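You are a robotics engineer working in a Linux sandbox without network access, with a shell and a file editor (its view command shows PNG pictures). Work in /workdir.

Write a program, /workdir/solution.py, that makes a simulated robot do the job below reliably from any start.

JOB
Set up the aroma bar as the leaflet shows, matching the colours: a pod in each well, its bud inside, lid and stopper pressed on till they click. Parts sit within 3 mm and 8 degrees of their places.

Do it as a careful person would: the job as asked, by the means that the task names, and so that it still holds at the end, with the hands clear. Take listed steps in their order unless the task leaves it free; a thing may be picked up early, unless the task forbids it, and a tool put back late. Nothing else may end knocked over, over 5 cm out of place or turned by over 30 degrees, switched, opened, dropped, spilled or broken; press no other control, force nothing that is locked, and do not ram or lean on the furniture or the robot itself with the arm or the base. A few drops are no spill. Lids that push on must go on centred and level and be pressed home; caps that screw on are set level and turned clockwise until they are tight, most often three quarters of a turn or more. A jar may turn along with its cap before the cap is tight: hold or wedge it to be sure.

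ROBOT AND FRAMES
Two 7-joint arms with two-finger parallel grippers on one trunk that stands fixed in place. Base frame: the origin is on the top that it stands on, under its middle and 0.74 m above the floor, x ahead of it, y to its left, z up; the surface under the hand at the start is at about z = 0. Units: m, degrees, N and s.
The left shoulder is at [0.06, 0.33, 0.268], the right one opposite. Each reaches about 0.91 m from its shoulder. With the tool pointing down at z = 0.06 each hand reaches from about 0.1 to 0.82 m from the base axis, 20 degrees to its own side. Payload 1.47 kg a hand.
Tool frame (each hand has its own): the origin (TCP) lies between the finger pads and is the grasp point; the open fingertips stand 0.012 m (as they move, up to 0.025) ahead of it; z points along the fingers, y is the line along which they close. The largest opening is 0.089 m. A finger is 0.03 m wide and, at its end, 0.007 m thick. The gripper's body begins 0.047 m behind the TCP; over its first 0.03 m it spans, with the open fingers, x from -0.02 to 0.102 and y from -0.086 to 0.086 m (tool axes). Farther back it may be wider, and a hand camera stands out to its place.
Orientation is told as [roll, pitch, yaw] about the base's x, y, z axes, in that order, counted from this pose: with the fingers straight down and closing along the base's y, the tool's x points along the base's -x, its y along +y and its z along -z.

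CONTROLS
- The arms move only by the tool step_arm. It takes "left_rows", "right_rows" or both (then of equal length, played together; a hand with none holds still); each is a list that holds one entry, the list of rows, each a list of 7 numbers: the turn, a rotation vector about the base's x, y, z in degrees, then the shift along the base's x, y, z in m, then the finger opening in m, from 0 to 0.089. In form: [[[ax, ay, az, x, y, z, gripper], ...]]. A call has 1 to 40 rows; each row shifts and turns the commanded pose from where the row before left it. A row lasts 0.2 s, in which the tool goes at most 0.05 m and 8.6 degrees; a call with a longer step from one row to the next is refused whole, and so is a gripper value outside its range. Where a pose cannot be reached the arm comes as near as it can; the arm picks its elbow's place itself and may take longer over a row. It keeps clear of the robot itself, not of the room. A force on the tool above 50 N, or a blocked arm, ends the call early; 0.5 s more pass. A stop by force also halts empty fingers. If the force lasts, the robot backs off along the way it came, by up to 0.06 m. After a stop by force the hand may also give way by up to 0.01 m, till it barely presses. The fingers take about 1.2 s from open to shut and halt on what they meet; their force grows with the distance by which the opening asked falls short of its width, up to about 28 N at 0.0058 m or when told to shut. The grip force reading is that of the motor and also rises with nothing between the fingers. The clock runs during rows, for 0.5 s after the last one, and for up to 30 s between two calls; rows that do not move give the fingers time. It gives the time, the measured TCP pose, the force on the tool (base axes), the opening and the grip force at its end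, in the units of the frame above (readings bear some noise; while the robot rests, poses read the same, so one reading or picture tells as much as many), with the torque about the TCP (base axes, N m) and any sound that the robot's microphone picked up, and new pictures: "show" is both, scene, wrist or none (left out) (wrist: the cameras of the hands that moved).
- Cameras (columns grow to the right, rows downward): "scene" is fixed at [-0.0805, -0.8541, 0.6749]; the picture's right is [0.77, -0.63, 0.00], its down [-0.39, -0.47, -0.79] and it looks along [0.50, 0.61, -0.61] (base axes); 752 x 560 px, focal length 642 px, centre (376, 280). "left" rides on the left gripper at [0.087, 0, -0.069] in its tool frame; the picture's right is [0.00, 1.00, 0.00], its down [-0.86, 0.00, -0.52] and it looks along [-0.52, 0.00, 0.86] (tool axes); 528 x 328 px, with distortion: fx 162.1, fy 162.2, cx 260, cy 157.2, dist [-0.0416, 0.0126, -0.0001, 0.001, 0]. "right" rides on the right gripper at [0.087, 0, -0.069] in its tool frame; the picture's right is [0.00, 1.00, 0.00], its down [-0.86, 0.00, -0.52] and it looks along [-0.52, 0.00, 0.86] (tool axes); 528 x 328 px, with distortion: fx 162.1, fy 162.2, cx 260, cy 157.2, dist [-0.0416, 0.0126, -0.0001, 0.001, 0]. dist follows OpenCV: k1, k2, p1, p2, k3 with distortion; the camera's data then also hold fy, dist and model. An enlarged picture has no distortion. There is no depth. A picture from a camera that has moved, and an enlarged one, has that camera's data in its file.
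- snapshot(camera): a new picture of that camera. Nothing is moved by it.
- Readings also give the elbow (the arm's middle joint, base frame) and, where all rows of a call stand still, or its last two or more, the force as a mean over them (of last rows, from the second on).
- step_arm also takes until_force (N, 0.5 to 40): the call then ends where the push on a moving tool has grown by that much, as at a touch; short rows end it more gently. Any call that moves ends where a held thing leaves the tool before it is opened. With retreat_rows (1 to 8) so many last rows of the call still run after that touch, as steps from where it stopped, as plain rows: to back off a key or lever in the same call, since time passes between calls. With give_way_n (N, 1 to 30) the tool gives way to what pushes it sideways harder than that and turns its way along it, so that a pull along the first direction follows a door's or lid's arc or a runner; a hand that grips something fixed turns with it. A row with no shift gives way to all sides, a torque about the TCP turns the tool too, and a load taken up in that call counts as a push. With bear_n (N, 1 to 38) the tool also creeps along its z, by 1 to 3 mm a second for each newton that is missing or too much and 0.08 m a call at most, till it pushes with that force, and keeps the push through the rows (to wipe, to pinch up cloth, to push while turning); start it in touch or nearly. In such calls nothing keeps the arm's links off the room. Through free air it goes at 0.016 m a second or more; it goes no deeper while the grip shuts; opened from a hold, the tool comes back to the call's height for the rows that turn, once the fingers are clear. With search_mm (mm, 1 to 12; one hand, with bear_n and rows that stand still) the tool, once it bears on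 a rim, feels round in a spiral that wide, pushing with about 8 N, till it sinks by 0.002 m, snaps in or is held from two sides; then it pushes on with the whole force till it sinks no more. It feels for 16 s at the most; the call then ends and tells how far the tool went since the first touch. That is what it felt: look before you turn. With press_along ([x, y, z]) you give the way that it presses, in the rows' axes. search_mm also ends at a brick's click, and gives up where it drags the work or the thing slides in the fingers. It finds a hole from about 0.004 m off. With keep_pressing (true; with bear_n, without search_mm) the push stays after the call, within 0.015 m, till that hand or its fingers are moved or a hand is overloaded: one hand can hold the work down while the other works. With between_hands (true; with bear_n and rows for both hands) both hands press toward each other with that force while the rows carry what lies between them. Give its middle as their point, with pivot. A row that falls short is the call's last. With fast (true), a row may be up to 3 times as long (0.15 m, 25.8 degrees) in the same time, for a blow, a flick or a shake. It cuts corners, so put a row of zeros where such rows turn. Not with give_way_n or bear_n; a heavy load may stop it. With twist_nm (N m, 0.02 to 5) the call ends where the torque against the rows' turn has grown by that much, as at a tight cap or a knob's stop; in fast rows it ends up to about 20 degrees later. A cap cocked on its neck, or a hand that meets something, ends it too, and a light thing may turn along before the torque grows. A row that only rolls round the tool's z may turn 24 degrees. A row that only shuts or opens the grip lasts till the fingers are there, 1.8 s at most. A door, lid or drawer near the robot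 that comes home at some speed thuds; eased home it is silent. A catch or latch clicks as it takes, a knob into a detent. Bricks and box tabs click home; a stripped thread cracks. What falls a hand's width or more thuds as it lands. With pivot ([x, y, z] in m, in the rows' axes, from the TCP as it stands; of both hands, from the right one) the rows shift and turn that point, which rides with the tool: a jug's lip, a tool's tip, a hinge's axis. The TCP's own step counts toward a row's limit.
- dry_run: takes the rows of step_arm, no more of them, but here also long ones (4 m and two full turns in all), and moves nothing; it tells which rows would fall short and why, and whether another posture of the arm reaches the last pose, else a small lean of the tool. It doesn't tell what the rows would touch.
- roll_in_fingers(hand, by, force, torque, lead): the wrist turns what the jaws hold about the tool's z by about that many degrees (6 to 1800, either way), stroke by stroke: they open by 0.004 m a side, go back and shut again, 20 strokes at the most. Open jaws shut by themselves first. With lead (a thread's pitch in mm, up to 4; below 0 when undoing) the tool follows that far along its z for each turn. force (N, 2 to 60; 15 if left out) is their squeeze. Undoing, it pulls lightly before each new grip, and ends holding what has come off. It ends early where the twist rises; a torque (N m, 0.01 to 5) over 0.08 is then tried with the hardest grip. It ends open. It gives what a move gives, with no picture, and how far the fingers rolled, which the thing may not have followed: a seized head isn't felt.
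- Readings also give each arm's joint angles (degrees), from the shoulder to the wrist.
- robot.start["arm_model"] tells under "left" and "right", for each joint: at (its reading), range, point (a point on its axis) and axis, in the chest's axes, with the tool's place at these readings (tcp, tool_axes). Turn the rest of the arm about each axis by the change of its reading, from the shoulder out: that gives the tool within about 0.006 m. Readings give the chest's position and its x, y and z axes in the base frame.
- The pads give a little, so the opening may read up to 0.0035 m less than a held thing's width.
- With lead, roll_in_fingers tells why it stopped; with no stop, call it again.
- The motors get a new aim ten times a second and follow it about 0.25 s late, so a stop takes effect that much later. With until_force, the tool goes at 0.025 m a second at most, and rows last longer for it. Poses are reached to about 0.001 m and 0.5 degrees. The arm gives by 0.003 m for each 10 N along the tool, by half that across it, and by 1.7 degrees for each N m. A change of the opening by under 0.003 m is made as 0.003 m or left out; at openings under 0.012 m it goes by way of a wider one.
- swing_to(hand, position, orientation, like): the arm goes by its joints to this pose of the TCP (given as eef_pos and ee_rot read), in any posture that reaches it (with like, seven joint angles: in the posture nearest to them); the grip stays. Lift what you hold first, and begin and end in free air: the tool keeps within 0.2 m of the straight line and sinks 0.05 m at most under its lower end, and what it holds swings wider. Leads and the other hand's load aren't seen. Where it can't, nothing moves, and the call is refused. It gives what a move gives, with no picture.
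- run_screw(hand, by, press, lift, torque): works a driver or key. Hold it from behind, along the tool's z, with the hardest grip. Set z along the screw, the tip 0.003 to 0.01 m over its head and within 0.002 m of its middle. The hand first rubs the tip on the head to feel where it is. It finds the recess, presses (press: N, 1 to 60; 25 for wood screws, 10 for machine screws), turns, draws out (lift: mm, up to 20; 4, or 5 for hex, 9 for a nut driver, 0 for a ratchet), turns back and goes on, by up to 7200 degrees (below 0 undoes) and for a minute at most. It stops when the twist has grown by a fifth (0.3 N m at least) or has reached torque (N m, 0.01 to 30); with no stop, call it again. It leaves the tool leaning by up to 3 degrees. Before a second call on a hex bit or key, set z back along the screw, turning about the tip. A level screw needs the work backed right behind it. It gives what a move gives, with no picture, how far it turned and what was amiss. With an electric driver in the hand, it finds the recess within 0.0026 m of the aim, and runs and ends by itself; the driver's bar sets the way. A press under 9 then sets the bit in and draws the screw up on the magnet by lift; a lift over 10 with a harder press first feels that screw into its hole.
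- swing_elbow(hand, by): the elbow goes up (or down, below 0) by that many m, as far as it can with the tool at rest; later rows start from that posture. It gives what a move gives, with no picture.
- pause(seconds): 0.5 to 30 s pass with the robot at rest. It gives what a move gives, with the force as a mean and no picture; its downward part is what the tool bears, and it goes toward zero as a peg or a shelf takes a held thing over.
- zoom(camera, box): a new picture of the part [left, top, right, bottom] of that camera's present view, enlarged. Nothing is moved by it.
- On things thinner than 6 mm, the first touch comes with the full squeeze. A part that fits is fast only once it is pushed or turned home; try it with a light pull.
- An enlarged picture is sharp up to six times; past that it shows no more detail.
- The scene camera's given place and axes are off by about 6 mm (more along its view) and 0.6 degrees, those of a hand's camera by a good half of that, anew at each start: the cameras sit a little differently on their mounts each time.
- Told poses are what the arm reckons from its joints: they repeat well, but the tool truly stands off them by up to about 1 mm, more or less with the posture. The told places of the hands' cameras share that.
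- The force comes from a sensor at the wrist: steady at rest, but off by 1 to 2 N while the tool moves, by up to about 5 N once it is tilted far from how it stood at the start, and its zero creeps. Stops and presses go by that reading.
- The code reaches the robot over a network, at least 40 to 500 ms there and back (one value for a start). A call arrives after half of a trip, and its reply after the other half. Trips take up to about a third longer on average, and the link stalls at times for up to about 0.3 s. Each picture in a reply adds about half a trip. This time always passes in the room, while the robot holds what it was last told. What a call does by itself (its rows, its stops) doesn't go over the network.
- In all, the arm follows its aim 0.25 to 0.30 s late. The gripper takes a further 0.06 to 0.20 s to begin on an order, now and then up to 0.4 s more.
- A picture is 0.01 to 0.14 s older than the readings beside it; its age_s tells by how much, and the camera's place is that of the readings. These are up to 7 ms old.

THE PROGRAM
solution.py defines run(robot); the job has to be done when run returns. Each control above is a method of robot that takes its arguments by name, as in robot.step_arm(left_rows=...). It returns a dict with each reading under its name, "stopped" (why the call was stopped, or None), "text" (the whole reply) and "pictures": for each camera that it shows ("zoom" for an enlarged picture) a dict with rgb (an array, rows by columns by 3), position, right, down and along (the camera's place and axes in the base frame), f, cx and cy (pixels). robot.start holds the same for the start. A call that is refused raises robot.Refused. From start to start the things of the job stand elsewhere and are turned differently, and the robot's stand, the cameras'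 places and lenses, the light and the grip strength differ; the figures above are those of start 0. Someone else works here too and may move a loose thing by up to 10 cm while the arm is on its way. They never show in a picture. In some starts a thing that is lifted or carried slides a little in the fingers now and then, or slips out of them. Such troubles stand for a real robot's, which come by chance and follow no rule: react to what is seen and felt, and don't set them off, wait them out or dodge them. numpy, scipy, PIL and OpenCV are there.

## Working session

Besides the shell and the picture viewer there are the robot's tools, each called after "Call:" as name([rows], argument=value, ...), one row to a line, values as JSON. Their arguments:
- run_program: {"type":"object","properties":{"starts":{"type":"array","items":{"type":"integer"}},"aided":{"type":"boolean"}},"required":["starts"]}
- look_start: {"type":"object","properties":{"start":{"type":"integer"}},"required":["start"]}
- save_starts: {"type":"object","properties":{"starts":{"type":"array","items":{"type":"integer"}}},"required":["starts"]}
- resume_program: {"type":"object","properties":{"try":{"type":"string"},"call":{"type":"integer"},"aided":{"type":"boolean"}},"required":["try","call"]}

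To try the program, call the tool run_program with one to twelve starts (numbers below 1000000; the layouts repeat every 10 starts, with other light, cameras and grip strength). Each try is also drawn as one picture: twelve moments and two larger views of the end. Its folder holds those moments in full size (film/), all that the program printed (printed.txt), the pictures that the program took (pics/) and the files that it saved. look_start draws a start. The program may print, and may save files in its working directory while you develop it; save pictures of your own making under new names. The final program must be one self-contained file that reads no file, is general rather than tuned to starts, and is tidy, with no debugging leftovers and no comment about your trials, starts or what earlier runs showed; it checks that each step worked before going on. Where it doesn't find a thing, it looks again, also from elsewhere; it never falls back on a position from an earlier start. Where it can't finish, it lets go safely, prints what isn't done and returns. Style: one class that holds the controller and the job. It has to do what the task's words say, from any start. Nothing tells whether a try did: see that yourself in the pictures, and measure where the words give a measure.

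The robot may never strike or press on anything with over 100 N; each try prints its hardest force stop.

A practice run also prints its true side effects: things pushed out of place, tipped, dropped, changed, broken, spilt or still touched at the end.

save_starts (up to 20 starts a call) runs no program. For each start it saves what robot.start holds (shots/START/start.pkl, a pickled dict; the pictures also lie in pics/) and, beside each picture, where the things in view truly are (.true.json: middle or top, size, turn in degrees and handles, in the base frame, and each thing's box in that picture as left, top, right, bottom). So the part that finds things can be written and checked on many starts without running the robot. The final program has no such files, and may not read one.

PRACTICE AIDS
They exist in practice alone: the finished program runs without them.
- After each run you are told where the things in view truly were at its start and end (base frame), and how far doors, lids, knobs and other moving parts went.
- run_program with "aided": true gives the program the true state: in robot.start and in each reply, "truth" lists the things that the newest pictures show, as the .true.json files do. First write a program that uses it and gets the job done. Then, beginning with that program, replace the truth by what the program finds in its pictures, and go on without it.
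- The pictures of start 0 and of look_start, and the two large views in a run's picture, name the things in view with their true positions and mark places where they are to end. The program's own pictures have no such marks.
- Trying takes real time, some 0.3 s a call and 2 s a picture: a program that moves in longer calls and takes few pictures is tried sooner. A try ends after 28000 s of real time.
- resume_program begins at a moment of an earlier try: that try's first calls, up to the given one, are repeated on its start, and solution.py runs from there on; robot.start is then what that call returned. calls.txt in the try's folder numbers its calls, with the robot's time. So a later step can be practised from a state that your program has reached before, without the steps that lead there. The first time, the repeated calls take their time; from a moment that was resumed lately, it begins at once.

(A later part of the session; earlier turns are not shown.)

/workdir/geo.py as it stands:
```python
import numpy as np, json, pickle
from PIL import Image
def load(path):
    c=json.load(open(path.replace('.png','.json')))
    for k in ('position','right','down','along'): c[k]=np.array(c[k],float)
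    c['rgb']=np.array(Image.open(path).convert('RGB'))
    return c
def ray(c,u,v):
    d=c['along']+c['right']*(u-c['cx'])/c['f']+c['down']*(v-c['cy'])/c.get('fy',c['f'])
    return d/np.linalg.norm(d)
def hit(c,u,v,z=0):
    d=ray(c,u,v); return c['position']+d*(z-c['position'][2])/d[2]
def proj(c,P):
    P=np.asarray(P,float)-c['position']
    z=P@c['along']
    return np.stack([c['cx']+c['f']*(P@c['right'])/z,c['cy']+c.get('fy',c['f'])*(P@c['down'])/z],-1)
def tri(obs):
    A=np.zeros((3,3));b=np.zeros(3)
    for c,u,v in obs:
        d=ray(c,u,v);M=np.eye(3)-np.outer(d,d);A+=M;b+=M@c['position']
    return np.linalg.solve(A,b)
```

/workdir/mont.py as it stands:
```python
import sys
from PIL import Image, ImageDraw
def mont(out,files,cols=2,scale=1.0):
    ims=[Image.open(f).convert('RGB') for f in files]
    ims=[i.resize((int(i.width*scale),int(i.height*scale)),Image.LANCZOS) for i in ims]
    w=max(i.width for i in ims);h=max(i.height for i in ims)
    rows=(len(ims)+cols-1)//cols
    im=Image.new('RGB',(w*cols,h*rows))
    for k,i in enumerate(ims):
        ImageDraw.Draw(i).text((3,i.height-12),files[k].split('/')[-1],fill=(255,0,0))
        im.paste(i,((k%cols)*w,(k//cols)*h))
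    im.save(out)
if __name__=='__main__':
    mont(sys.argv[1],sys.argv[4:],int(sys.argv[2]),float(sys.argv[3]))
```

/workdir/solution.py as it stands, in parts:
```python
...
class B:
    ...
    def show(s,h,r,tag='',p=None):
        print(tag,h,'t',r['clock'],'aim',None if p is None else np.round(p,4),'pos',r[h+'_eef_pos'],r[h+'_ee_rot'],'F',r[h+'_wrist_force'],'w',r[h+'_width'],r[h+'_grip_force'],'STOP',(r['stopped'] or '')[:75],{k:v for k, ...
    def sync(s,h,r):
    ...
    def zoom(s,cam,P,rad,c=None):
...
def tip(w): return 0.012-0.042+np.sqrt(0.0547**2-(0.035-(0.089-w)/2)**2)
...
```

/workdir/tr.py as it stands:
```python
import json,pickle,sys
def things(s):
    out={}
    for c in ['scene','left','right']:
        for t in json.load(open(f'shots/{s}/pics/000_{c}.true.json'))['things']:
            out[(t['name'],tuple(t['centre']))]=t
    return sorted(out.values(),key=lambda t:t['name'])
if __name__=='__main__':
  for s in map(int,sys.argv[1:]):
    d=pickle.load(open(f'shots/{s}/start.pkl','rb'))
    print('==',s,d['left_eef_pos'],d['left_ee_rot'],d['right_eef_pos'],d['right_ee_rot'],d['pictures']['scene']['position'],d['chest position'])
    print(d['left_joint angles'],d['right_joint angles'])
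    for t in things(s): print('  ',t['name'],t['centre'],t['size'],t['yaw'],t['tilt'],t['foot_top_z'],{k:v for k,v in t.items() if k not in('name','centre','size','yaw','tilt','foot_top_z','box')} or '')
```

```bash
cd /workdir
cat > kin.py <<'E'
import numpy as np, json
from scipy.spatial.transform import Rotation
DOWN=np.diag([-1.,1,-1])
def turn(axis,deg):
    return Rotation.from_rotvec(np.asarray(axis,float)*np.radians(deg)[...,None] if np.ndim(deg) else np.asarray(axis,float)*np.radians(deg)).as_matrix()
class K:
    def __init__(s,start):
        s.m={}
        for h in('left','right'):
            m={k:np.array(v,float) for k,v in start['arm_model'][h].items()}
            for k in('point','tcp'): m[k]=m[k]+start['chest position']
            s.m[h]=m
    def chain(s,h,q):
        m=s.m[h];q=np.atleast_2d(q);R=np.tile(np.eye(3),(len(q),1,1));t=np.zeros((len(q),3));P=[];A=[]
        for i in range(7):
            P.append(R@m['point'][i]+t);A.append(R@m['axis'][i])
            R=R@turn(m['axis'][i],q[:,i]-m['at'][i]);t=P[-1]-R@m['point'][i]
        return np.stack(P,1),np.stack(A,1),R@m['tcp']+t,R@m['tool_axes'].T
    def ik(s,h,p,R):
        m=s.m[h];p=np.atleast_2d(p);R=R.reshape(-1,3,3)
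        q=np.tile([0,0,0,115.,0,65,0],(len(p),1));d=p-0.247*R[:,:,2]-m['point'][0]
        q[:,0]=np.degrees(np.arctan2(d[:,1],d[:,0]))*m['axis'][0][2];free=[0,1,3,4,5]
        for _ in range(25):
            P,A,t,T=s.chain(h,q);z=T[:,:,2]
            J=np.concatenate([np.cross(A,t[:,None]-P),0.3*np.cross(A,z[:,None])],2)[:,free]
            e=np.concatenate([p-t,0.3*(R[:,:,2]-z)],1)
            st=np.linalg.solve(J@J.transpose(0,2,1)+1e-4*np.eye(5),J@e[...,None])[...,0]
            q[:,free]+=np.degrees(st/np.maximum(1,np.abs(st).max(1,keepdims=True)/0.3))
        P,A,t,T=s.chain(h,q)
        q[:,6]=np.degrees(np.arctan2((np.cross(T[:,:,0],R[:,:,0])*A[:,6]).sum(1),(T[:,:,0]*R[:,:,0]).sum(1)))
        return q,np.linalg.norm(e,axis=1)
def ori(yaw,pitch=0): return turn([0,0,1],yaw)@DOWN@turn([0,1,0],pitch)
def rpy(R): return Rotation.from_matrix(R@DOWN).as_euler('xyz',degrees=True)
class S:
    def __init__(s,robot): s.r=robot;s.k=K(robot.start);s.t=0
    def sw(s,h,p,R,v=True):
        q,e=s.k.ik(h,np.array(p,float),R)
        try:
            r=s.r.swing_to(hand=h,position=[float(x) for x in p],orientation=rpy(R).tolist(),like=q[0].tolist())
            if v: print(h,np.round(p,3),q[0].round(),'dt %.1f'%(r['clock']-s.t),'err',np.round((r[h+'_eef_pos']-np.array(p))*1e3,1),'dq',np.abs(r[h+'_joint angles']-q[0]).max().round(1),r['stopped'])
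            s.t=r['clock'];return r
        except s.r.Refused as x: print(h,np.round(p,3),q[0].round(),e.round(4),'REFUSED',str(x)[:150])
    def polar(s,h,az,r,z,dy=0,pitch=0,v=True):
        sg=1 if h=='left' else -1;a=az*sg
        return s.sw(h,[0.06+r*np.cos(np.radians(a)),0.33*sg+r*np.sin(np.radians(a)),z],ori(a+180+dy*sg,pitch),v)
    def up(s):
        st=s.r.start
        s.r.step_arm(**{h+'_rows':[[[0,0,0,0,0,(0.38-st[h+'_eef_pos'][2])/4,0.089]]*4] for h in('left','right')})
E
cat kin.py > solution.py; cat >> solution.py <<'E'
def run(robot):
    s=S(robot);s.up()
    s.polar('right',75,0.42,0.38)
    for h in('left','right'):
        for az,r,pi in((-60,0.42,0),(-20,0.55,10),(25,0.55,10),(75,0.42,0)):
            s.polar(h,az,r,0.38,0,pi)
            robot.zoom(camera=h,box=[0,0,528,328])
    h='right'
    s.polar(h,30,0.3,0.1)
    s.polar(h,30,0.3,0.04)
    s.polar(h,30,0.26,0.04)
    s.polar(h,30,0.23,0.04)
    s.polar(h,30,0.21,0.04)
    s.polar(h,30,0.19,0.04)
    s.polar(h,30,0.19,0.06,0,-20)
    s.polar(h,30,0.15,0.06,0,-20)
    s.polar(h,30,0.12,0.06,0,-30)
    s.polar(h,30,0.3,0.1,150)
    s.polar(h,20,0.65,0.1,150)
    s.polar(h,20,0.72,0.1,0,10)
    s.polar(h,20,0.76,0.1,0,20)
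    s.polar(h,75,0.42,0.38)
    h='left'
    s.polar(h,-60,0.3,0.38)
    for yaw,pi in((170,0),(-170,0),(-150,0),(-120,0),(-150,-10),(30,0)):
        if s.sw(h,[0.092,0.039,0.13],ori(yaw,pi)):
            print(yaw,pi,robot.dry_run(left_rows=[[[0,0,0,0,0,-0.01,0.075]]*9])['text'][:140])
E
```

```text
(no output)
```

Call:
run_program(starts=[8], aided=true)

```text
start 8: the program ran to its end; ended at 71 s after 45 calls; force stops 0; side effects: none; picture: runs/011_start8/film.png
truly, at the start (base frame, m): aroma plinth middle [0.253, -0.114, 0.014], turned -54.0 degrees; aroma pod middle [0.092, 0.039, 0.024], turned -36.0 degrees; sample bud middle [0.317, 0.035, 0.014], turned 33.0 degrees; aroma pod middle [0.331, 0.277, 0.024], turned 97.0 degrees; sample bud middle [0.239, 0.118, 0.014], turned 45.0 degrees; aroma pod middle [0.097, 0.199, 0.024], turned 148.0 degrees; sample bud middle [0.278, 0.077, 0.014], turned 57.0 degrees; pod lid middle [0.536, -0.396, 0.007], turned 159.0 degrees; pod stopper middle [0.409, -0.011, 0.011], turned 71.0 degrees; pod lid middle [0.43, -0.252, 0.007], turned -35.0 degrees; pod stopper middle [0.498, -0.299, 0.011], turned -12.0 degrees; pod lid middle [0.604, -0.283, 0.007], turned 139.0 degrees; pod stopper middle [0.328, -0.393, 0.011], turned 162.0 degrees; leaflet middle [0.534, 0.062, 0.133], turned -43.0 degrees; stopper block middle [0.474, -0.113, 0.008], turned -45.0 degrees; sample dish middle [0.277, 0.076, 0.006], turned -47.0 degrees
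truly, at the end (base frame, m): aroma plinth middle [0.253, -0.114, 0.014], turned -54.0 degrees; aroma pod middle [0.092, 0.039, 0.024], turned -36.0 degrees; sample bud middle [0.317, 0.035, 0.014], turned 33.0 degrees; aroma pod middle [0.331, 0.277, 0.024], turned 97.0 degrees; sample bud middle [0.239, 0.118, 0.014], turned 45.0 degrees; sample bud middle [0.278, 0.077, 0.014], turned 57.0 degrees; pod lid middle [0.536, -0.396, 0.007], turned 159.0 degrees; pod stopper middle [0.409, -0.011, 0.011], turned 71.0 degrees; pod lid middle [0.43, -0.252, 0.007], turned -35.0 degrees; pod stopper middle [0.498, -0.299, 0.011], turned -12.0 degrees; pod lid middle [0.604, -0.283, 0.007], turned 139.0 degrees; pod stopper middle [0.328, -0.393, 0.011], turned 162.0 degrees; sample dish middle [0.277, 0.076, 0.006], turned -47.0 degrees; stopper block middle [0.474, -0.113, 0.008], turned -45.0 degrees; flower tin middle [0.269, 0.424, 0.023], turned -73.0 degrees; leaflet middle [0.534, 0.062, 0.133], turned -43.0 degrees
  0.9 -0.5] dq 2.8 None
right [ 0.32 -0.48  0.1 ] [-30. -21.   0. 161.  -0.  40.   0.] dt 3.0 err [-0.  -0.2  0.5] dq 0.4 None
right [ 0.32 -0.48  0.04] [-30.  -8.   0. 163.   0.  25.   0.] dt 1.2 err [-0.1 -0.3  0.1] dq 0.6 None
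right [ 0.285 -0.46   0.04 ] [-30. -16.   0. 171.   0.  25.   0.] dt 1.0 err [ 0.2 -0.2  0.1] dq 0.7 None
right [ 0.259 -0.445  0.04 ] [-30. -24.   0. 177.   0.  27.   0.] dt 1.1 err [ 0.4 -0.3  0.3] dq 0.7 None
right [ 0.242 -0.435  0.04 ] [-30. -30.   0. 181.   0.  29.   0.] dt 1.0 err [-0.6 -0.2  0.6] dq 0.9 None
right [ 0.225 -0.425  0.04 ] [-30. -38.   0. 185.   0.  33.   0.] [0.] REFUSED it found no way there; nothing moved
right [ 0.225 -0.425  0.06 ] [-30. -20.   0. 167.   0.  53.   0.] dt 1.5 err [ 0.1 -0.1 -0.2] dq 1.1 None
right [ 0.19  -0.405  0.06 ] [-30. -30.   0. 174.   0.  56.   0.] dt 1.1 err [-0.6 -0.4 -0.1] dq 1.2 None
right [ 0.164 -0.39   0.06 ] [-30. -25.   0. 172.   0.  63.   0.] dt 1.0 err [0.6 0.3 0.6] dq 1.2 None
right [ 0.32 -0.48  0.1 ] [-30. -21.   0. 161.  -0.  40. 150.] dt 3.8 err [ 0.3 -0.8 -0.1] dq 1.1 None
right [ 0.671 -0.552  0.1  ] [-20.  43.   0.  77.  -0.  61. 150.] dt 2.6 err [ 0.4 -0.3 -0.1] dq 0.5 None
right [ 0.737 -0.576  0.1  ] [-20.  51.   0.  65.  -0.  54.   0.] dt 3.8 err [ 0.  -0.4 -0.5] dq 1.5 None
right [ 0.774 -0.59   0.1  ] [-20.  53.   0.  65.  -0.  41.   0.] dt 1.1 err [ 0.5 -0.4  0.5] dq 1.3 None
right [ 0.169 -0.736  0.38 ] [-75. -11.   0. 103.  -0.  87.   0.] dt 2.2 err [-1.  -0.1 -0.1] dq 2.2 None
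left [0.21 0.07 0.38] [ 60. -33.   0. 122.   0.  91.  -0.] dt 3.5 err [ 0.7 -0.4 -0.2] dq 2.2 None
left [0.092 0.039 0.13 ] [ 84. -27.   0. 160.   0.  47.  74.] dt 3.1 err [ 0.1 -0.1  0.3] dq 3.1 None
170 0 every row is in reach
left [0.092 0.039 0.13 ] [ 84. -27.   0. 160.   0.  47.  94.] dt 1.4 err [0.3 0.  0.1] dq 3.5 None
-170 0 every row is in reach
left [0.092 0.039 0.13 ] [ 84. -27.   0. 160.   0.  47. 114.] dt 1.4 err [0.1 0.  0.1] dq 2.5 None
-150 0 every row is in reach
left [0.092 0.039 0.13 ] [ 84. -27.   0. 160.   0.  47. 144.] dt 1.7 err [ 0.4 -0.5  0.2] dq 1.6 None
-120 0 every row is in reach
left [0.092 0.039 0.13 ] [ 78. -30.   0. 163.  14.  45.  99.] dt 1.9 err [ 0.3 -0.3 -0.4] dq 0.9 None
-150 -10 every row is in reach
left [0.092 0.039 0.13 ] [ 84. -27.   0. 160.   0.  47. -66.] dt 4.3 err [0.1 0.3 0.5] dq 0.3 None
30 0 left hand would fall short: row 2, 3, 4, 5, 6, 7, 8, 9 (row 2: the arm would meet the robot's body; short by 0.005 m and 0.0 degrees; no cle
```

```bash
cd /workdir; d=$(ls -d runs/* | tail -1); head -n -14 $d/printed.txt; tail -1 $d/calls.txt; python3 mont.py v/a.png 3 1 $(ls $d/pics/*zoom.png)
```

```text
right [ 0.169 -0.736  0.38 ] [-75. -11.   0. 103.  -0.  87.   0.] dt 5.3 err [-0.5 -0.5 -0.2] dq 3.4 None
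left [ 0.27  -0.034  0.38 ] [ 60. -11.   0. 103.   0.  87.  -0.] dt 3.7 err [ 0.2  0.2 -0.2] dq 0.9 None
left [0.577 0.142 0.38 ] [20.  7.  0. 87.  0. 77. -0.] dt 2.7 err [-0.2 -0.6  0.3] dq 0.8 None
left [0.558 0.562 0.38 ] [-25.   7.   0.  87.   0.  77.  -0.] dt 2.7 err [ 0.6 -0.9 -0.3] dq 1.1 None
left [0.169 0.736 0.38 ] [-75. -11.   0. 103.   0.  87.  -0.] dt 2.8 err [1.  0.1 0.6] dq 3.0 None
right [0.27  0.034 0.38 ] [ 60. -11.   0. 103.  -0.  87.   0.] dt 3.9 err [-0.2  0.2  0.1] dq 0.2 None
right [ 0.577 -0.142  0.38 ] [20.  7.  0. 87. -0. 77.  0.] dt 2.7 err [-0.5  0.7 -0.1] dq 1.7 None
right [ 0.558 -0.562  0.38 ] [-25.   7.   0.  87.  -0.  77.   0.] dt 2.8 err [ 0.2  0.7 -0.1] dq 1.4 None
right [ 0.169 -0.736  0.38 ] [-75. -11.   0. 103.  -0.  87.   0.] dt 2.2 err [-0.3  0.9 -0.5] dq 2.8 None
right [ 0.32 -0.48  0.1 ] [-30. -21.   0. 161.  -0.  40.   0.] dt 3.0 err [-0.  -0.2  0.5] dq 0.4 None
right [ 0.32 -0.48  0.04] [-30.  -8.   0. 163.   0.  25.   0.] dt 1.2 err [-0.1 -0.3  0.1] dq 0.6 None
right [ 0.285 -0.46   0.04 ] [-30. -16.   0. 171.   0.  25.   0.] dt 1.0 err [ 0.2 -0.2  0.1] dq 0.7 None
right [ 0.259 -0.445  0.04 ] [-30. -24.   0. 177.   0.  27.   0.] dt 1.1 err [ 0.4 -0.3  0.3] dq 0.7 None
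right [ 0.242 -0.435  0.04 ] [-30. -30.   0. 181.   0.  29.   0.] dt 1.0 err [-0.6 -0.2  0.6] dq 0.9 None
right [ 0.225 -0.425  0.04 ] [-30. -38.   0. 185.   0.  33.   0.] [0.] REFUSED it found no way there; nothing moved
right [ 0.225 -0.425  0.06 ] [-30. -20.   0. 167.   0.  53.   0.] dt 1.5 err [ 0.1 -0.1 -0.2] dq 1.1 None
right [ 0.19  -0.405  0.06 ] [-30. -30.   0. 174.   0.  56.   0.] dt 1.1 err [-0.6 -0.4 -0.1] dq 1.2 None
right [ 0.164 -0.39   0.06 ] [-30. -25.   0. 172.   0.  63.   0.] dt 1.0 err [0.6 0.3 0.6] dq 1.2 None
right [ 0.32 -0.48  0.1 ] [-30. -21.   0. 161.  -0.  40. 150.] dt 3.8 err [ 0.3 -0.8 -0.1] dq 1.1 None
right [ 0.671 -0.552  0.1  ] [-20.  43.   0.  77.  -0.  61. 150.] dt 2.6 err [ 0.4 -0.3 -0.1] dq 0.5 None
right [ 0.737 -0.576  0.1  ] [-20.  51.   0.  65.  -0.  54.   0.] dt 3.8 err [ 0.  -0.4 -0.5] dq 1.5 None
right [ 0.774 -0.59   0.1  ] [-20.  53.   0.  65.  -0.  41.   0.] dt 1.1 err [ 0.5 -0.4  0.5] dq 1.3 None
44 70.7 s dry_run
```

View /workdir/v/a.png

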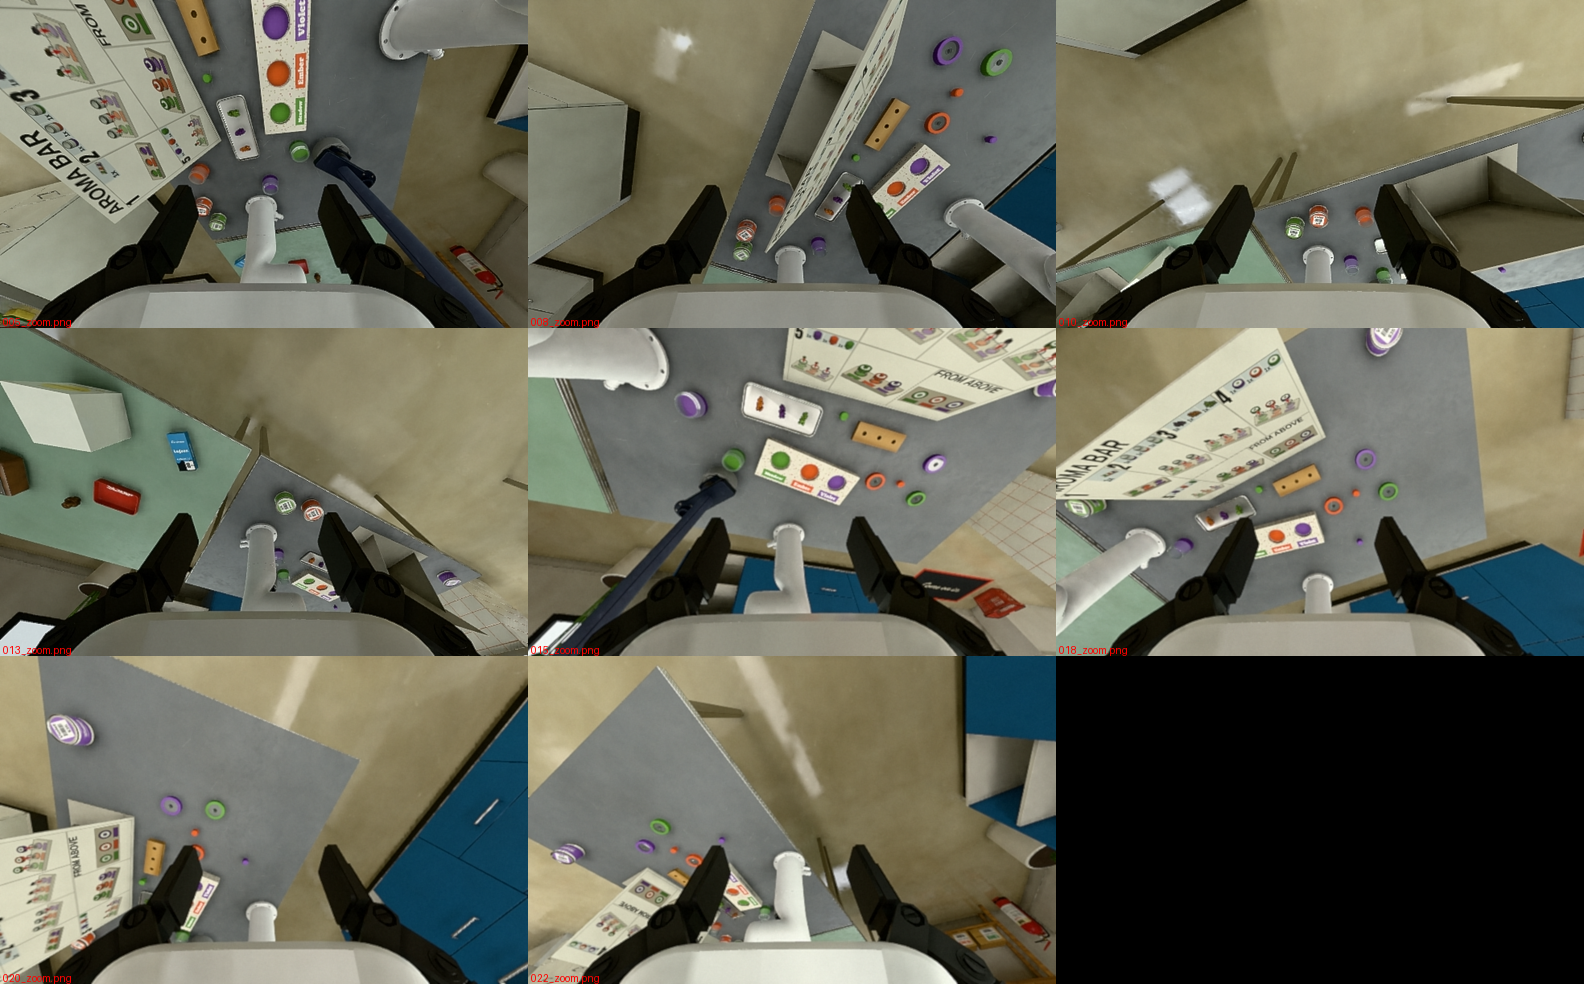

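Call:
save_starts(starts=[20,21,22,23,24,25,26,27,28,29,30,31,32,33,34,35,36,37,38,39])

```text
shots/20: start.pkl, pics/000_scene.true.json, pics/000_right.true.json, pics/000_left.true.json
shots/21: start.pkl, pics/000_scene.true.json, pics/000_right.true.json, pics/000_left.true.json
shots/22: start.pkl, pics/000_scene.true.json, pics/000_right.true.json, pics/000_left.true.json
shots/23: start.pkl, pics/000_scene.true.json, pics/000_right.true.json, pics/000_left.true.json
shots/24: start.pkl, pics/000_scene.true.json, pics/000_right.true.json, pics/000_left.true.json
shots/25: start.pkl, pics/000_scene.true.json, pics/000_right.true.json, pics/000_left.true.json
shots/26: start.pkl, pics/000_scene.true.json, pics/000_right.true.json, pics/000_left.true.json
shots/27: start.pkl, pics/000_scene.true.json, pics/000_right.true.json, pics/000_left.true.json
shots/28: start.pkl, pics/000_scene.true.json, pics/000_right.true.json, pics/000_left.true.json
shots/29: start.pkl, pics/000_scene.true.json, pics/000_right.true.json, pics/000_left.true.json
shots/30: start.pkl, pics/000_scene.true.json, pics/000_right.true.json, pics/000_left.true.json
shots/31: start.pkl, pics/000_scene.true.json, pics/000_right.true.json, pics/000_left.true.json
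shots/32: start.pkl, pics/000_scene.true.json, pics/000_right.true.json, pics/000_left.true.json
shots/33: start.pkl, pics/000_scene.true.json, pics/000_right.true.json, pics/000_left.true.json
shots/34: start.pkl, pics/000_scene.true.json, pics/000_right.true.json, pics/000_left.true.json
shots/35: start.pkl, pics/000_scene.true.json, pics/000_right.true.json, pics/000_left.true.json
shots/36: start.pkl, pics/000_scene.true.json, pics/000_right.true.json, pics/000_left.true.json
shots/37: start.pkl, pics/000_scene.true.json, pics/000_right.true.json, pics/000_left.true.json
shots/38: start.pkl, pics/000_scene.true.json, pics/000_right.true.json, pics/000_left.true.json
shots/39: start.pkl, pics/000_scene.true.json, pics/000_right.true.json, pics/000_left.true.json
```

Call:
save_starts(starts=[40,41,42,43,44,45,46,47,48,49,50,51,52,53,54,55,56,57,58,59])

```text
shots/40: start.pkl, pics/000_scene.true.json, pics/000_right.true.json, pics/000_left.true.json
shots/41: start.pkl, pics/000_scene.true.json, pics/000_right.true.json, pics/000_left.true.json
shots/42: start.pkl, pics/000_scene.true.json, pics/000_right.true.json, pics/000_left.true.json
shots/43: start.pkl, pics/000_scene.true.json, pics/000_right.true.json, pics/000_left.true.json
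shots/44: start.pkl, pics/000_scene.true.json, pics/000_right.true.json, pics/000_left.true.json
shots/45: start.pkl, pics/000_scene.true.json, pics/000_right.true.json, pics/000_left.true.json
shots/46: start.pkl, pics/000_scene.true.json, pics/000_right.true.json, pics/000_left.true.json
shots/47: start.pkl, pics/000_scene.true.json, pics/000_right.true.json, pics/000_left.true.json
shots/48: start.pkl, pics/000_scene.true.json, pics/000_right.true.json, pics/000_left.true.json
shots/49: start.pkl, pics/000_scene.true.json, pics/000_right.true.json, pics/000_left.true.json
shots/50: start.pkl, pics/000_scene.true.json, pics/000_right.true.json, pics/000_left.true.json
shots/51: start.pkl, pics/000_scene.true.json, pics/000_right.true.json, pics/000_left.true.json
shots/52: start.pkl, pics/000_scene.true.json, pics/000_right.true.json, pics/000_left.true.json
shots/53: start.pkl, pics/000_scene.true.json, pics/000_right.true.json, pics/000_left.true.json
shots/54: start.pkl, pics/000_scene.true.json, pics/000_right.true.json, pics/000_left.true.json
shots/55: start.pkl, pics/000_scene.true.json, pics/000_right.true.json, pics/000_left.true.json
shots/56: start.pkl, pics/000_scene.true.json, pics/000_right.true.json, pics/000_left.true.json
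shots/57: start.pkl, pics/000_scene.true.json, pics/000_right.true.json, pics/000_left.true.json
shots/58: start.pkl, pics/000_scene.true.json, pics/000_right.true.json, pics/000_left.true.json
shots/59: start.pkl, pics/000_scene.true.json, pics/000_right.true.json, pics/000_left.true.json
```

```bash
cd /workdir; python3 - <<'E'
from geo import *
import cv2
rows=[];st=[]
for s in range(60):
    for h in('left','right'):
        c=load(f'shots/{s}/pics/000_{h}.png');im=c['rgb']
        m={k:np.zeros(im.shape[:2],bool) for k in('part','bud','block')}
        for t in json.load(open(f'shots/{s}/pics/000_{h}.true.json'))['things']:
            k={'pod lid':'part','pod stopper':'part','aroma pod':'part','aroma plinth':'part','sample bud':'bud','stopper block':'block'}.get(t['name'])
            if k: l,tp,r,b=t['box'];m[k][tp:b,l:r]=1
        hsv=cv2.cvtColor(im.astype(np.float32)/255,cv2.COLOR_RGB2HSV)
        rows.append({k:hsv[m[k]] for k in m})
        g=im[300:325,200:320].reshape(-1,3)
        n=(im[300:325,200:320].astype(float)-cv2.GaussianBlur(im,(0,0),2)[300:325,200:320]).std()
        st.append((s,h,*np.median(g,0),n,im[:280].mean(),cv2.Laplacian(cv2.GaussianBlur(im[...,1],(0,0),0.7),cv2.CV_32F).std()))
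ims=[]
for k in('part','bud','block'):
    a=np.vstack([r[k] for r in rows]);a=a[a[:,2]>0.12]
    H=np.histogram2d(a[:,1],a[:,0],bins=(50,180),range=((0,1),(0,360)))[0]
    H=np.log1p(H);H=(255*H/H.max()).astype(np.uint8)
    H=cv2.applyColorMap(cv2.resize(H,(1080,200),interpolation=cv2.INTER_NEAREST),cv2.COLORMAP_TURBO)
    for x in range(0,360,30): cv2.line(H,(x*3,0),(x*3,200),(255,255,255));cv2.putText(H,str(x),(x*3+2,195),0,0.4,(255,255,255))
    cv2.line(H,(0,100),(1080,100),(255,255,255));ims.append(H)
pick=[]
for f in (lambda r:r[6],lambda r:-r[6],lambda r:-r[5],lambda r:r[7]/r[6],lambda r:r[2]/r[4],lambda r:r[4]/r[2]):
    r=min(st,key=f);print(r[:2],np.round(r[2:],1));pick.append(cv2.resize(cv2.imread(f'shots/{r[0]}/pics/000_{r[1]}.png'),(360,224),interpolation=cv2.INTER_AREA))
cv2.imwrite('v/a.png',np.vstack(ims+[np.hstack(pick[:3]),np.hstack(pick[3:])]))
from tr import things
import collections
print(collections.Counter((s%10,t['name'],t['tilt']) for s in range(60) for t in things(s) if t['tilt']))
print(sorted({(s%10,tuple(np.round(t['centre'][:2],2).tolist())) for s in range(60) for t in things(s) if t['name']=='flower tin'}))
E
```

```text
Traceback (most recent call last):
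  File "<stdin>", line 10, in <module>
KeyError: 'box'
```

View /workdir/v/a.png

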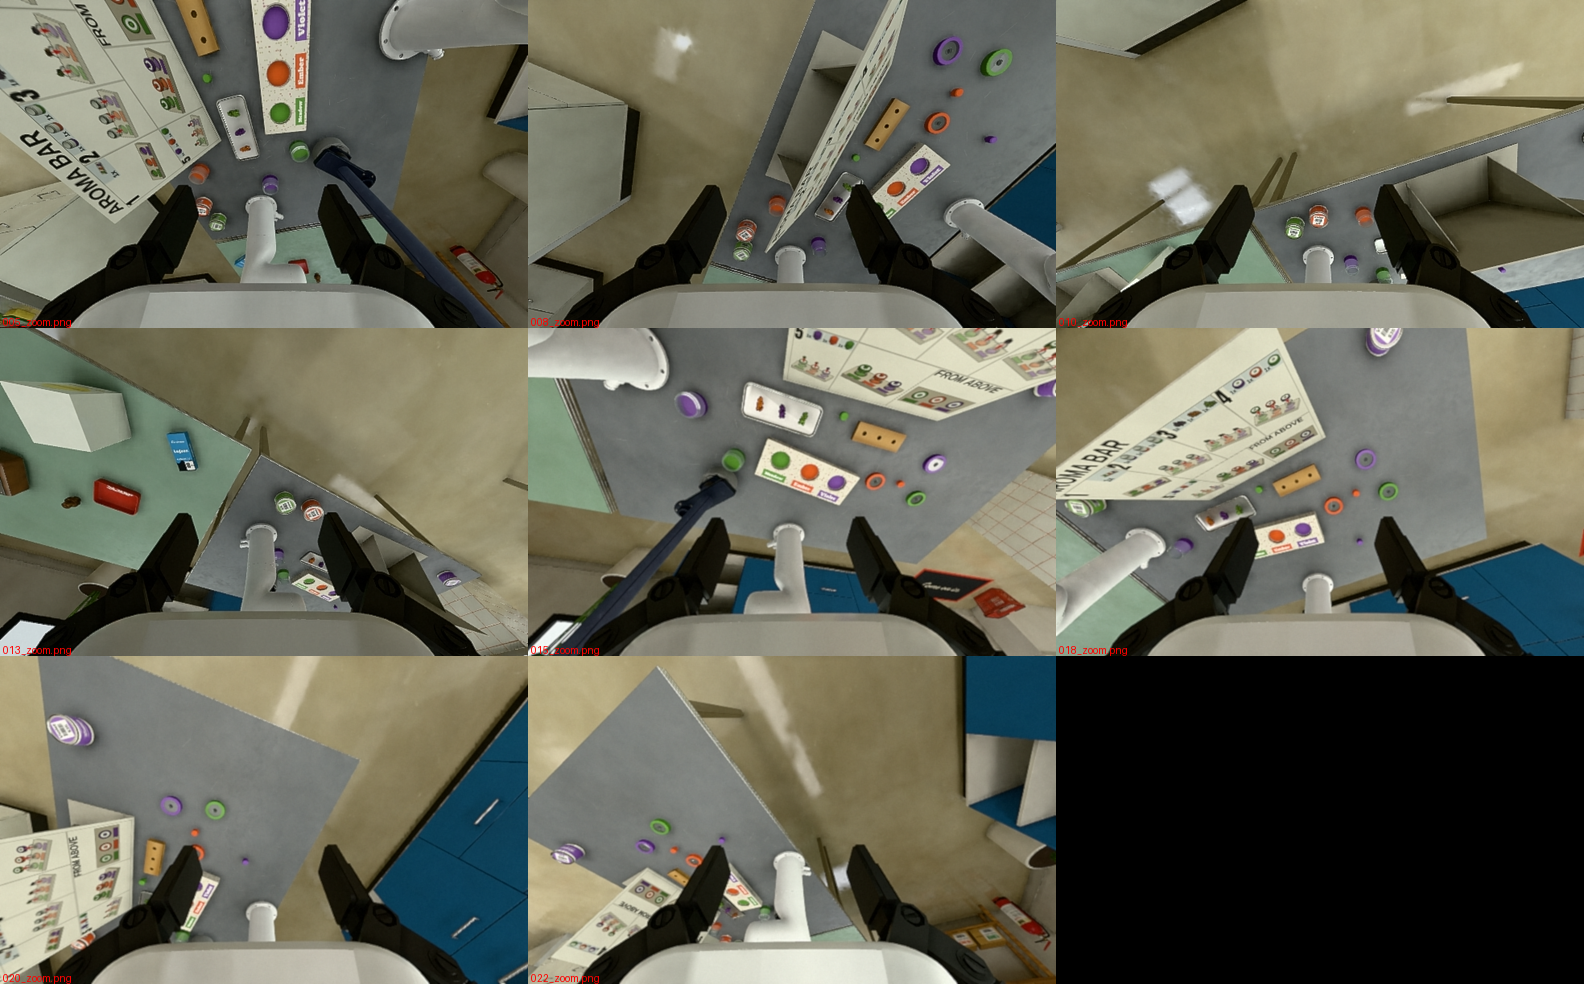

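```bash
cd /workdir; rm v/a.png; python3 - <<'E'
from geo import *
import cv2
rows=[];st=[]
for s in range(60):
    for h in('left','right'):
        c=load(f'shots/{s}/pics/000_{h}.png');im=c['rgb']
        m={k:np.zeros(im.shape[:2],bool) for k in('part','bud','block')}
        for t in json.load(open(f'shots/{s}/pics/000_{h}.true.json'))['things']:
            k={'pod lid':'part','pod stopper':'part','aroma pod':'part','aroma plinth':'part','sample bud':'bud','stopper block':'block'}.get(t['name'])
            if k and 'box' in t: l,tp,r,b=t['box'];m[k][tp:b,l:r]=1
        hsv=cv2.cvtColor(im.astype(np.float32)/255,cv2.COLOR_RGB2HSV)
        rows.append({k:hsv[m[k]] for k in m})
        g=im[300:325,200:320].reshape(-1,3)
        n=(im[300:325,200:320].astype(float)-cv2.GaussianBlur(im,(0,0),2)[300:325,200:320]).std()
        st.append((s,h,*np.median(g,0),n,im[:280].mean(),cv2.Laplacian(cv2.GaussianBlur(im[...,1],(0,0),0.7),cv2.CV_32F).std()))
ims=[]
for k in('part','bud','block'):
    a=np.vstack([r[k] for r in rows]);a=a[a[:,2]>0.12]
    H=np.histogram2d(a[:,1],a[:,0],bins=(50,180),range=((0,1),(0,360)))[0]
    H=np.log1p(H);H=(255*H/H.max()).astype(np.uint8)
    H=cv2.applyColorMap(cv2.resize(H,(1080,150),interpolation=cv2.INTER_NEAREST),cv2.COLORMAP_TURBO)
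    for x in range(0,360,30): cv2.line(H,(x*3,0),(x*3,150),(255,255,255));cv2.putText(H,str(x),(x*3+2,145),0,0.4,(255,255,255))
    cv2.line(H,(0,75),(1080,75),(255,255,255));ims.append(H)
pick=[]
for f in (lambda r:r[6],lambda r:-r[6],lambda r:-r[5],lambda r:r[7]/r[6],lambda r:r[2]/r[4],lambda r:r[4]/r[2]):
    r=min(st,key=f);print(r[:2],np.round(r[2:],1));pick.append(cv2.resize(cv2.imread(f'shots/{r[0]}/pics/000_{r[1]}.png'),(360,224),interpolation=cv2.INTER_AREA))
cv2.imwrite('v/a.png',np.vstack(ims+[np.hstack(pick[:3]),np.hstack(pick[3:])]))
from tr import things
import collections
print(collections.Counter((s%10,t['name'],t['tilt']) for s in range(60) for t in things(s) if t['tilt']))
E
```

```text
(34, 'right') [172.  172.  166.    1.2  68.    9.1]
(43, 'right') [213.  217.  200.   17.1 163.8  13.2]
(7, 'right') [176.  191.  181.   32.1 106.3  15.9]
(48, 'left') [199.  216.  232.    4.8 162.6   7.6]
(12, 'right') [199.  222.  241.    6.2 142.3   9.2]
(50, 'left') [182.  175.  158.   13.9  91.8  13.5]
Counter({(0, 'pod stopper', 180): 6})
```

View /workdir/v/a.png

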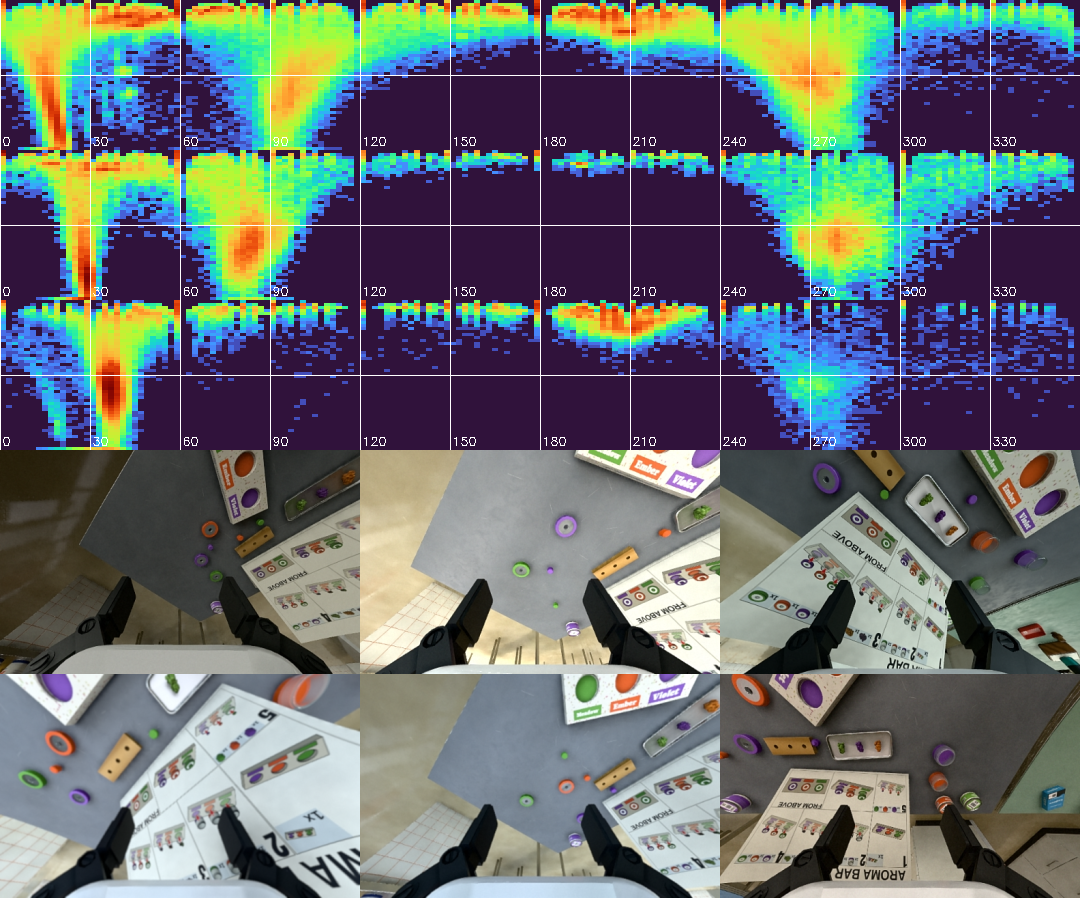

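```bash
cd /workdir; cat > core.py <<'E'
"""Sets up the aroma bar: pods into the wells, then buds, lids and stoppers, colour by colour.

Everything is found in the hand cameras' pictures. Each part is looked at, moved and looked at
again until it is seen in its place; lids and stoppers must also have been heard to click.
Units: m, degrees, N. A part's pose is its middle and its axis of symmetry.
"""
from itertools import combinations, product
from types import SimpleNamespace as Record

import cv2
import numpy as np
from scipy.spatial.transform import Rotation

HANDS = {"left": 1, "right": -1}
UP = np.array([0.0, 0.0, 1.0])
TOOL_DOWN = np.diag([-1.0, 1.0, -1.0])
YAWS = np.arange(0.0, 360.0, 15.0)
FULL_OPENING = 0.089
FINGER_HALF_WIDTH = 0.015
HIGH = 0.38

# The plinth: where each colour's well lies along it, and the heights of its top and of a pod's rim.
WELLS = {"green": -0.095, "orange": 0.0, "violet": 0.095}
WELL_Y, LABEL_Y, LABEL_HALF = 0.012, -0.040, (0.036, 0.012)
PLINTH_TOP, POD_RIM = 0.028, 0.066

# Half sizes of the flat things; the leaflet's half width, the length of its face and its lean.
SLABS = {"plinth": (0.150, 0.058, 0.014), "block": (0.070, 0.025, 0.008), "dish": (0.100, 0.040, 0.0055)}
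DISH_FLOOR = 0.004
LEAFLET_HALF, LEAFLET_FACE, LEAFLET_LEAN = 0.21, 0.297, 27.0

# The parts, in the leaflet's order. outline: (radius, height) profiles of the coloured pieces;
# wall: the stretch of the axis where the pads can hold; tilt and seat: the axis's angle from the
# vertical and the middle's height when in place; reach: how far the fingertips may then stand
# below the middle.
KINDS = {
    "pod": Record(radius=0.028, half=0.024, wall=(-0.022, 0.016), tilt=0, seat=0.042, reach=0.008,
                  outline=[[(0.0265, -0.024), (0.028, -0.0225), (0.028, -0.009)]]),
    "bud": Record(radius=0.010, half=0.018, wall=(-0.010, 0.010), tilt=90, seat=0.043, reach=0.006,
                  outline=[[(0.003, -0.018), (0.008, -0.011), (0.008, 0.011), (0.003, 0.018)]]),
    "lid": Record(radius=0.029, half=0.007, wall=(-0.007, 0.0055), tilt=0, seat=0.067, reach=0.005,
                  outline=[[(0.029, -0.007), (0.029, 0.0055), (0.0275, 0.007)]]),
    "stopper": Record(radius=0.010, half=0.0105, wall=(-0.0035, 0.0085), tilt=0, seat=0.0775, reach=0.003,
                      outline=[[(0.010, -0.0035), (0.010, 0.0085), (0.008, 0.0105)],
                               [(0.0045, -0.0105), (0.0055, -0.009), (0.0055, -0.0035)]]),
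}
LID_WINDOW, LID_UNDERSIDE = 0.0205, -0.001
CLICKING = ("lid", "stopper")

# Hue and half width of each colour layer of a picture.
HUES = {"green": (98, 28), "orange": (12, 17), "violet": (268, 36), "wood": (37, 11),
        "green bud": (84, 24), "orange bud": (27, 8), "violet bud": (281, 30)}


class AromaBar:
    """The controller and the job."""

    def __init__(self, robot):
        self.robot = robot
        self.state = dict(robot.start)
        self.arms, self.lenses = {}, {}
        for hand in HANDS:
            arm = {key: np.array(value, float) for key, value in robot.start["arm_model"][hand].items()}
            for key in ("point", "tcp"):
                arm[key] = arm[key] + robot.start["chest position"]
            self.arms[hand] = Record(**arm)
            picture = robot.start["pictures"][hand]
            tcp, frame = self.tool_pose(hand)
            self.lenses[hand] = Record(
                place=frame.T @ (picture["position"] - tcp), axes=frame.T @ self.picture_axes(picture),
                f=picture["f"], middle=np.array([picture["cx"], picture["cy"]]),
                size=np.array(picture["rgb"].shape[1::-1]), radial=picture.get("dist", (0, 0))[:2])
        self.mount_error = {hand: np.zeros(6) for hand in HANDS}
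        self.calibrated = set()
        self.aim = {hand: self.tool_pose(hand)[0] for hand in HANDS}
        self.opening = {hand: FULL_OPENING for hand in HANDS}
        self.hand = None
        self.held = None
        self.clicked = False
        self.flats = {}
        self.clutter = []
        self.table = None
        self.parts = [Record(kind=kind, colour=colour, shape=shape, name=f"{colour} {kind}",
                             layer=f"{colour} bud" if kind == "bud" else colour, pose=None, placed=False)
                      for kind, shape in KINDS.items() for colour in WELLS]

    # ---------------------------------------------------------------- geometry

    @staticmethod
    def turn(axis, degrees):
        """Rotation matrix (or a stack of them) about a unit axis."""
        return Rotation.from_rotvec(np.multiply.outer(np.radians(degrees), axis)).as_matrix()

    @staticmethod
    def unit(vector):
        return vector / np.maximum(np.linalg.norm(vector, axis=-1, keepdims=True), 1e-12)

    @staticmethod
    def tilt_of(axis):
        return np.degrees(np.arccos(np.clip(axis[..., 2], -1, 1)))

    @staticmethod
    def heading_of(vector):
        return np.degrees(np.arctan2(vector[..., 1], vector[..., 0]))

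    @staticmethod
    def tip_length(opening):
        """How far the fingertips stand ahead of the TCP; the linkage swings them along an arc."""
        return np.sqrt(0.0547 ** 2 - (0.035 - (FULL_OPENING - opening) / 2) ** 2) - 0.030

    @staticmethod
    def rings(profile, count=40):
        """Points of the circles (radius, height) about the z axis."""
        angle = np.linspace(0, 2 * np.pi, count, endpoint=False)
        return np.vstack([np.c_[r * np.cos(angle), r * np.sin(angle), np.full(count, z)] for r, z in profile])

    def frame_of(self, axis):
        """A frame whose z is this axis and whose y is level."""
        return self.turn(UP, self.heading_of(axis)) @ self.turn([0, 1, 0], self.tilt_of(axis))

    def tool_frame(self, yaw, pitch=0.0):
        """The tool pointing down, pitched about its closing line (above 0 lifts the camera)."""
        return self.turn(UP, yaw) @ TOOL_DOWN @ self.turn([0, 1, 0], pitch)

    def rest_height(self, part, axis):
        """Height of a part's middle over what it lies on."""
        shape = part.shape
        if part.kind in CLICKING:
            profile = sum(shape.outline, [])
        else:
            profile = [(shape.radius, -shape.half), (shape.radius, shape.half)]
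        return max(r * np.hypot(*axis[:2]) - z * axis[2] for r, z in profile)

    def on_flat(self, name, local):
        """A point given in the frame of the plinth, dish, block or leaflet, in the base frame."""
        x, y, yaw = self.flats[name]
        return self.turn(UP, yaw) @ np.asarray(local, float) + [x, y, 0]

    def seat_of(self, part):
        """The pose that a part is to end in."""
        centre = self.on_flat("plinth", [WELLS[part.colour], WELL_Y, part.shape.seat])
        lengthwise = self.turn(UP, self.flats["plinth"][2])[:, 0]
        return Record(centre=centre, axis=lengthwise if part.shape.tilt else UP)

    # ---------------------------------------------------------------- the arms and the room

    def chain(self, hand, joints):
        """Points and axes of the joints, TCP and tool frame for each row of joint angles."""
        arm = self.arms[hand]
        frame, shift = np.tile(np.eye(3), (len(joints), 1, 1)), np.zeros((len(joints), 3))
        points, axes = [], []
        for point, axis, angles in zip(arm.point, arm.axis, (joints - arm.at).T):
            points.append(frame @ point + shift)
            axes.append(frame @ axis)
            frame = frame @ self.turn(axis, angles)
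            shift = points[-1] - frame @ point
        return np.stack(points, 1), np.stack(axes, 1), frame @ arm.tcp + shift, frame @ arm.tool_axes.T

    def postures(self, hand, tcps, frames):
        """Elbow-up joint angles for tool poses, and how awkward each is (infinite: out of reach)."""
        arm = self.arms[hand]
        joints = np.tile([0.0, 0.0, 0.0, 115.0, 0.0, 65.0, 0.0], (len(tcps), 1))
        joints[:, 0] = self.heading_of(tcps - 0.25 * frames[:, :, 2] - arm.point[0]) * arm.axis[0, 2]
        free = [0, 1, 3, 4, 5]
        for _ in range(16):
            points, axes, tcp, frame = self.chain(hand, joints)
            along = frame[:, :, 2]
            slopes = np.concatenate([np.cross(axes, tcp[:, None] - points),
                                     0.3 * np.cross(axes, along[:, None])], 2)[:, free]
            miss = np.concatenate([tcps - tcp, 0.3 * (frames[:, :, 2] - along)], 1)
            if np.abs(miss).max() < 1e-4:
                break
            step = np.linalg.solve(slopes @ slopes.transpose(0, 2, 1) + 1e-4 * np.eye(5),
                                   slopes @ miss[..., None])[..., 0]
            joints[:, free] += np.degrees(step / np.maximum(1, np.abs(step).max(1, keepdims=True) / 0.35))
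        now, wanted = frame[:, :, 0], frames[:, :, 0]
        joints[:, 6] = np.degrees(np.arctan2((np.cross(now, wanted) * axes[:, 6]).sum(1), (now * wanted).sum(1)))
        room = np.minimum(joints - arm.range[:, 0], arm.range[:, 1] - joints).min(1) - 3
        room = np.minimum(room, np.minimum(joints[:, 3] - 45, joints[:, 5] - 12))
        reached = (np.linalg.norm(miss, axis=1) < 0.001) & (room > 0)
        return joints, np.where(reached, np.maximum(0, 1 - room / 10), np.inf)

    def arm_balls(self, hand, joints):
        """Balls (middles, radii) that cover the links from the shoulder to the wrist."""
        points, axes, _, _ = self.chain(hand, joints)
        shoulder, elbow, wrist = points[:, 1], points[:, 3], points[:, 5]
        upper = self.unit(points[:, 2] - shoulder)
        fore = axes[:, 4] * np.sign(((elbow - wrist) * axes[:, 4]).sum(1, keepdims=True))
        middles = [shoulder + 0.07 * axes[:, 1] + s * upper for s in (0.0, 0.06, 0.12)]
        middles += [shoulder + s * upper for s in (0.14, 0.21, 0.28)]
        middles += [elbow + s * axes[:, 3] for s in (-0.06, 0.0, 0.06)]
        middles += [wrist + s * axes[:, 5] + t * fore for s in (-0.055, 0.0, 0.055) for t in (0.0, 0.07)]
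        middles += [wrist + s * fore for s in (0.14, 0.21)]
        return np.stack(middles, 1), np.array([0.055] * 9 + [0.048] * 8)

    def hand_balls(self, opening):
        """Balls (x, y, z, radius) in the tool frame that cover the fingers, gripper and camera."""
        tip, pad = self.tip_length(opening), opening / 2
        side = [(x, pad + 0.0035, tip - 0.0045, 0.005) for x in (-0.011, -0.004, 0.004, 0.011)]
        side += [(x, pad + 0.0035, tip - back, 0.005) for x in (-0.011, 0.011) for back in (0.012, 0.021, 0.03)]
        side += [(0, pad + 0.006, tip - back, 0.009) for back in (0.018, 0.03)]
        side += [(x, pad + 0.007, tip - 0.045, 0.011) for x in (-0.008, 0.008)]
        side += [(0, pad + 0.022, tip - 0.06, 0.016), (0, pad + 0.032, tip - 0.075, 0.016),
                 (0, 0.028, -0.07, 0.03), (0, 0.018, -0.1, 0.04)]
        body = [(0, 0, z, 0.05) for z in (-0.14, -0.18, -0.22, -0.255)]
        body += [(0, 0, -0.07, 0.03), (-0.043, 0, -0.105, 0.028), (0.06, 0, -0.105, 0.02), (0.094, 0, -0.08, 0.029)]
        return np.array(side + [(x, -y, z, r) for x, y, z, r in side] + body)

    def part_balls(self, part, pose):
        """Balls (x, y, z, radius) that cover a part."""
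        radius, half = part.shape.radius - 0.005, part.shape.half - 0.005
        middles = self.rings([(radius, -half), (radius, half)], 10) @ self.frame_of(pose.axis).T + pose.centre
        return np.c_[middles, np.full(len(middles), 0.007)]

    def solids(self, without=None):
        """The things on the table as (middle, frame, half sizes); two half sizes mean a cylinder."""
        found = [(np.append(spot, 0.024), np.eye(3), (0.036, 0.024)) for spot in self.clutter]
        for name, (_, _, yaw) in self.flats.items():
            frame = self.turn(UP, yaw)
            if name == "leaflet":
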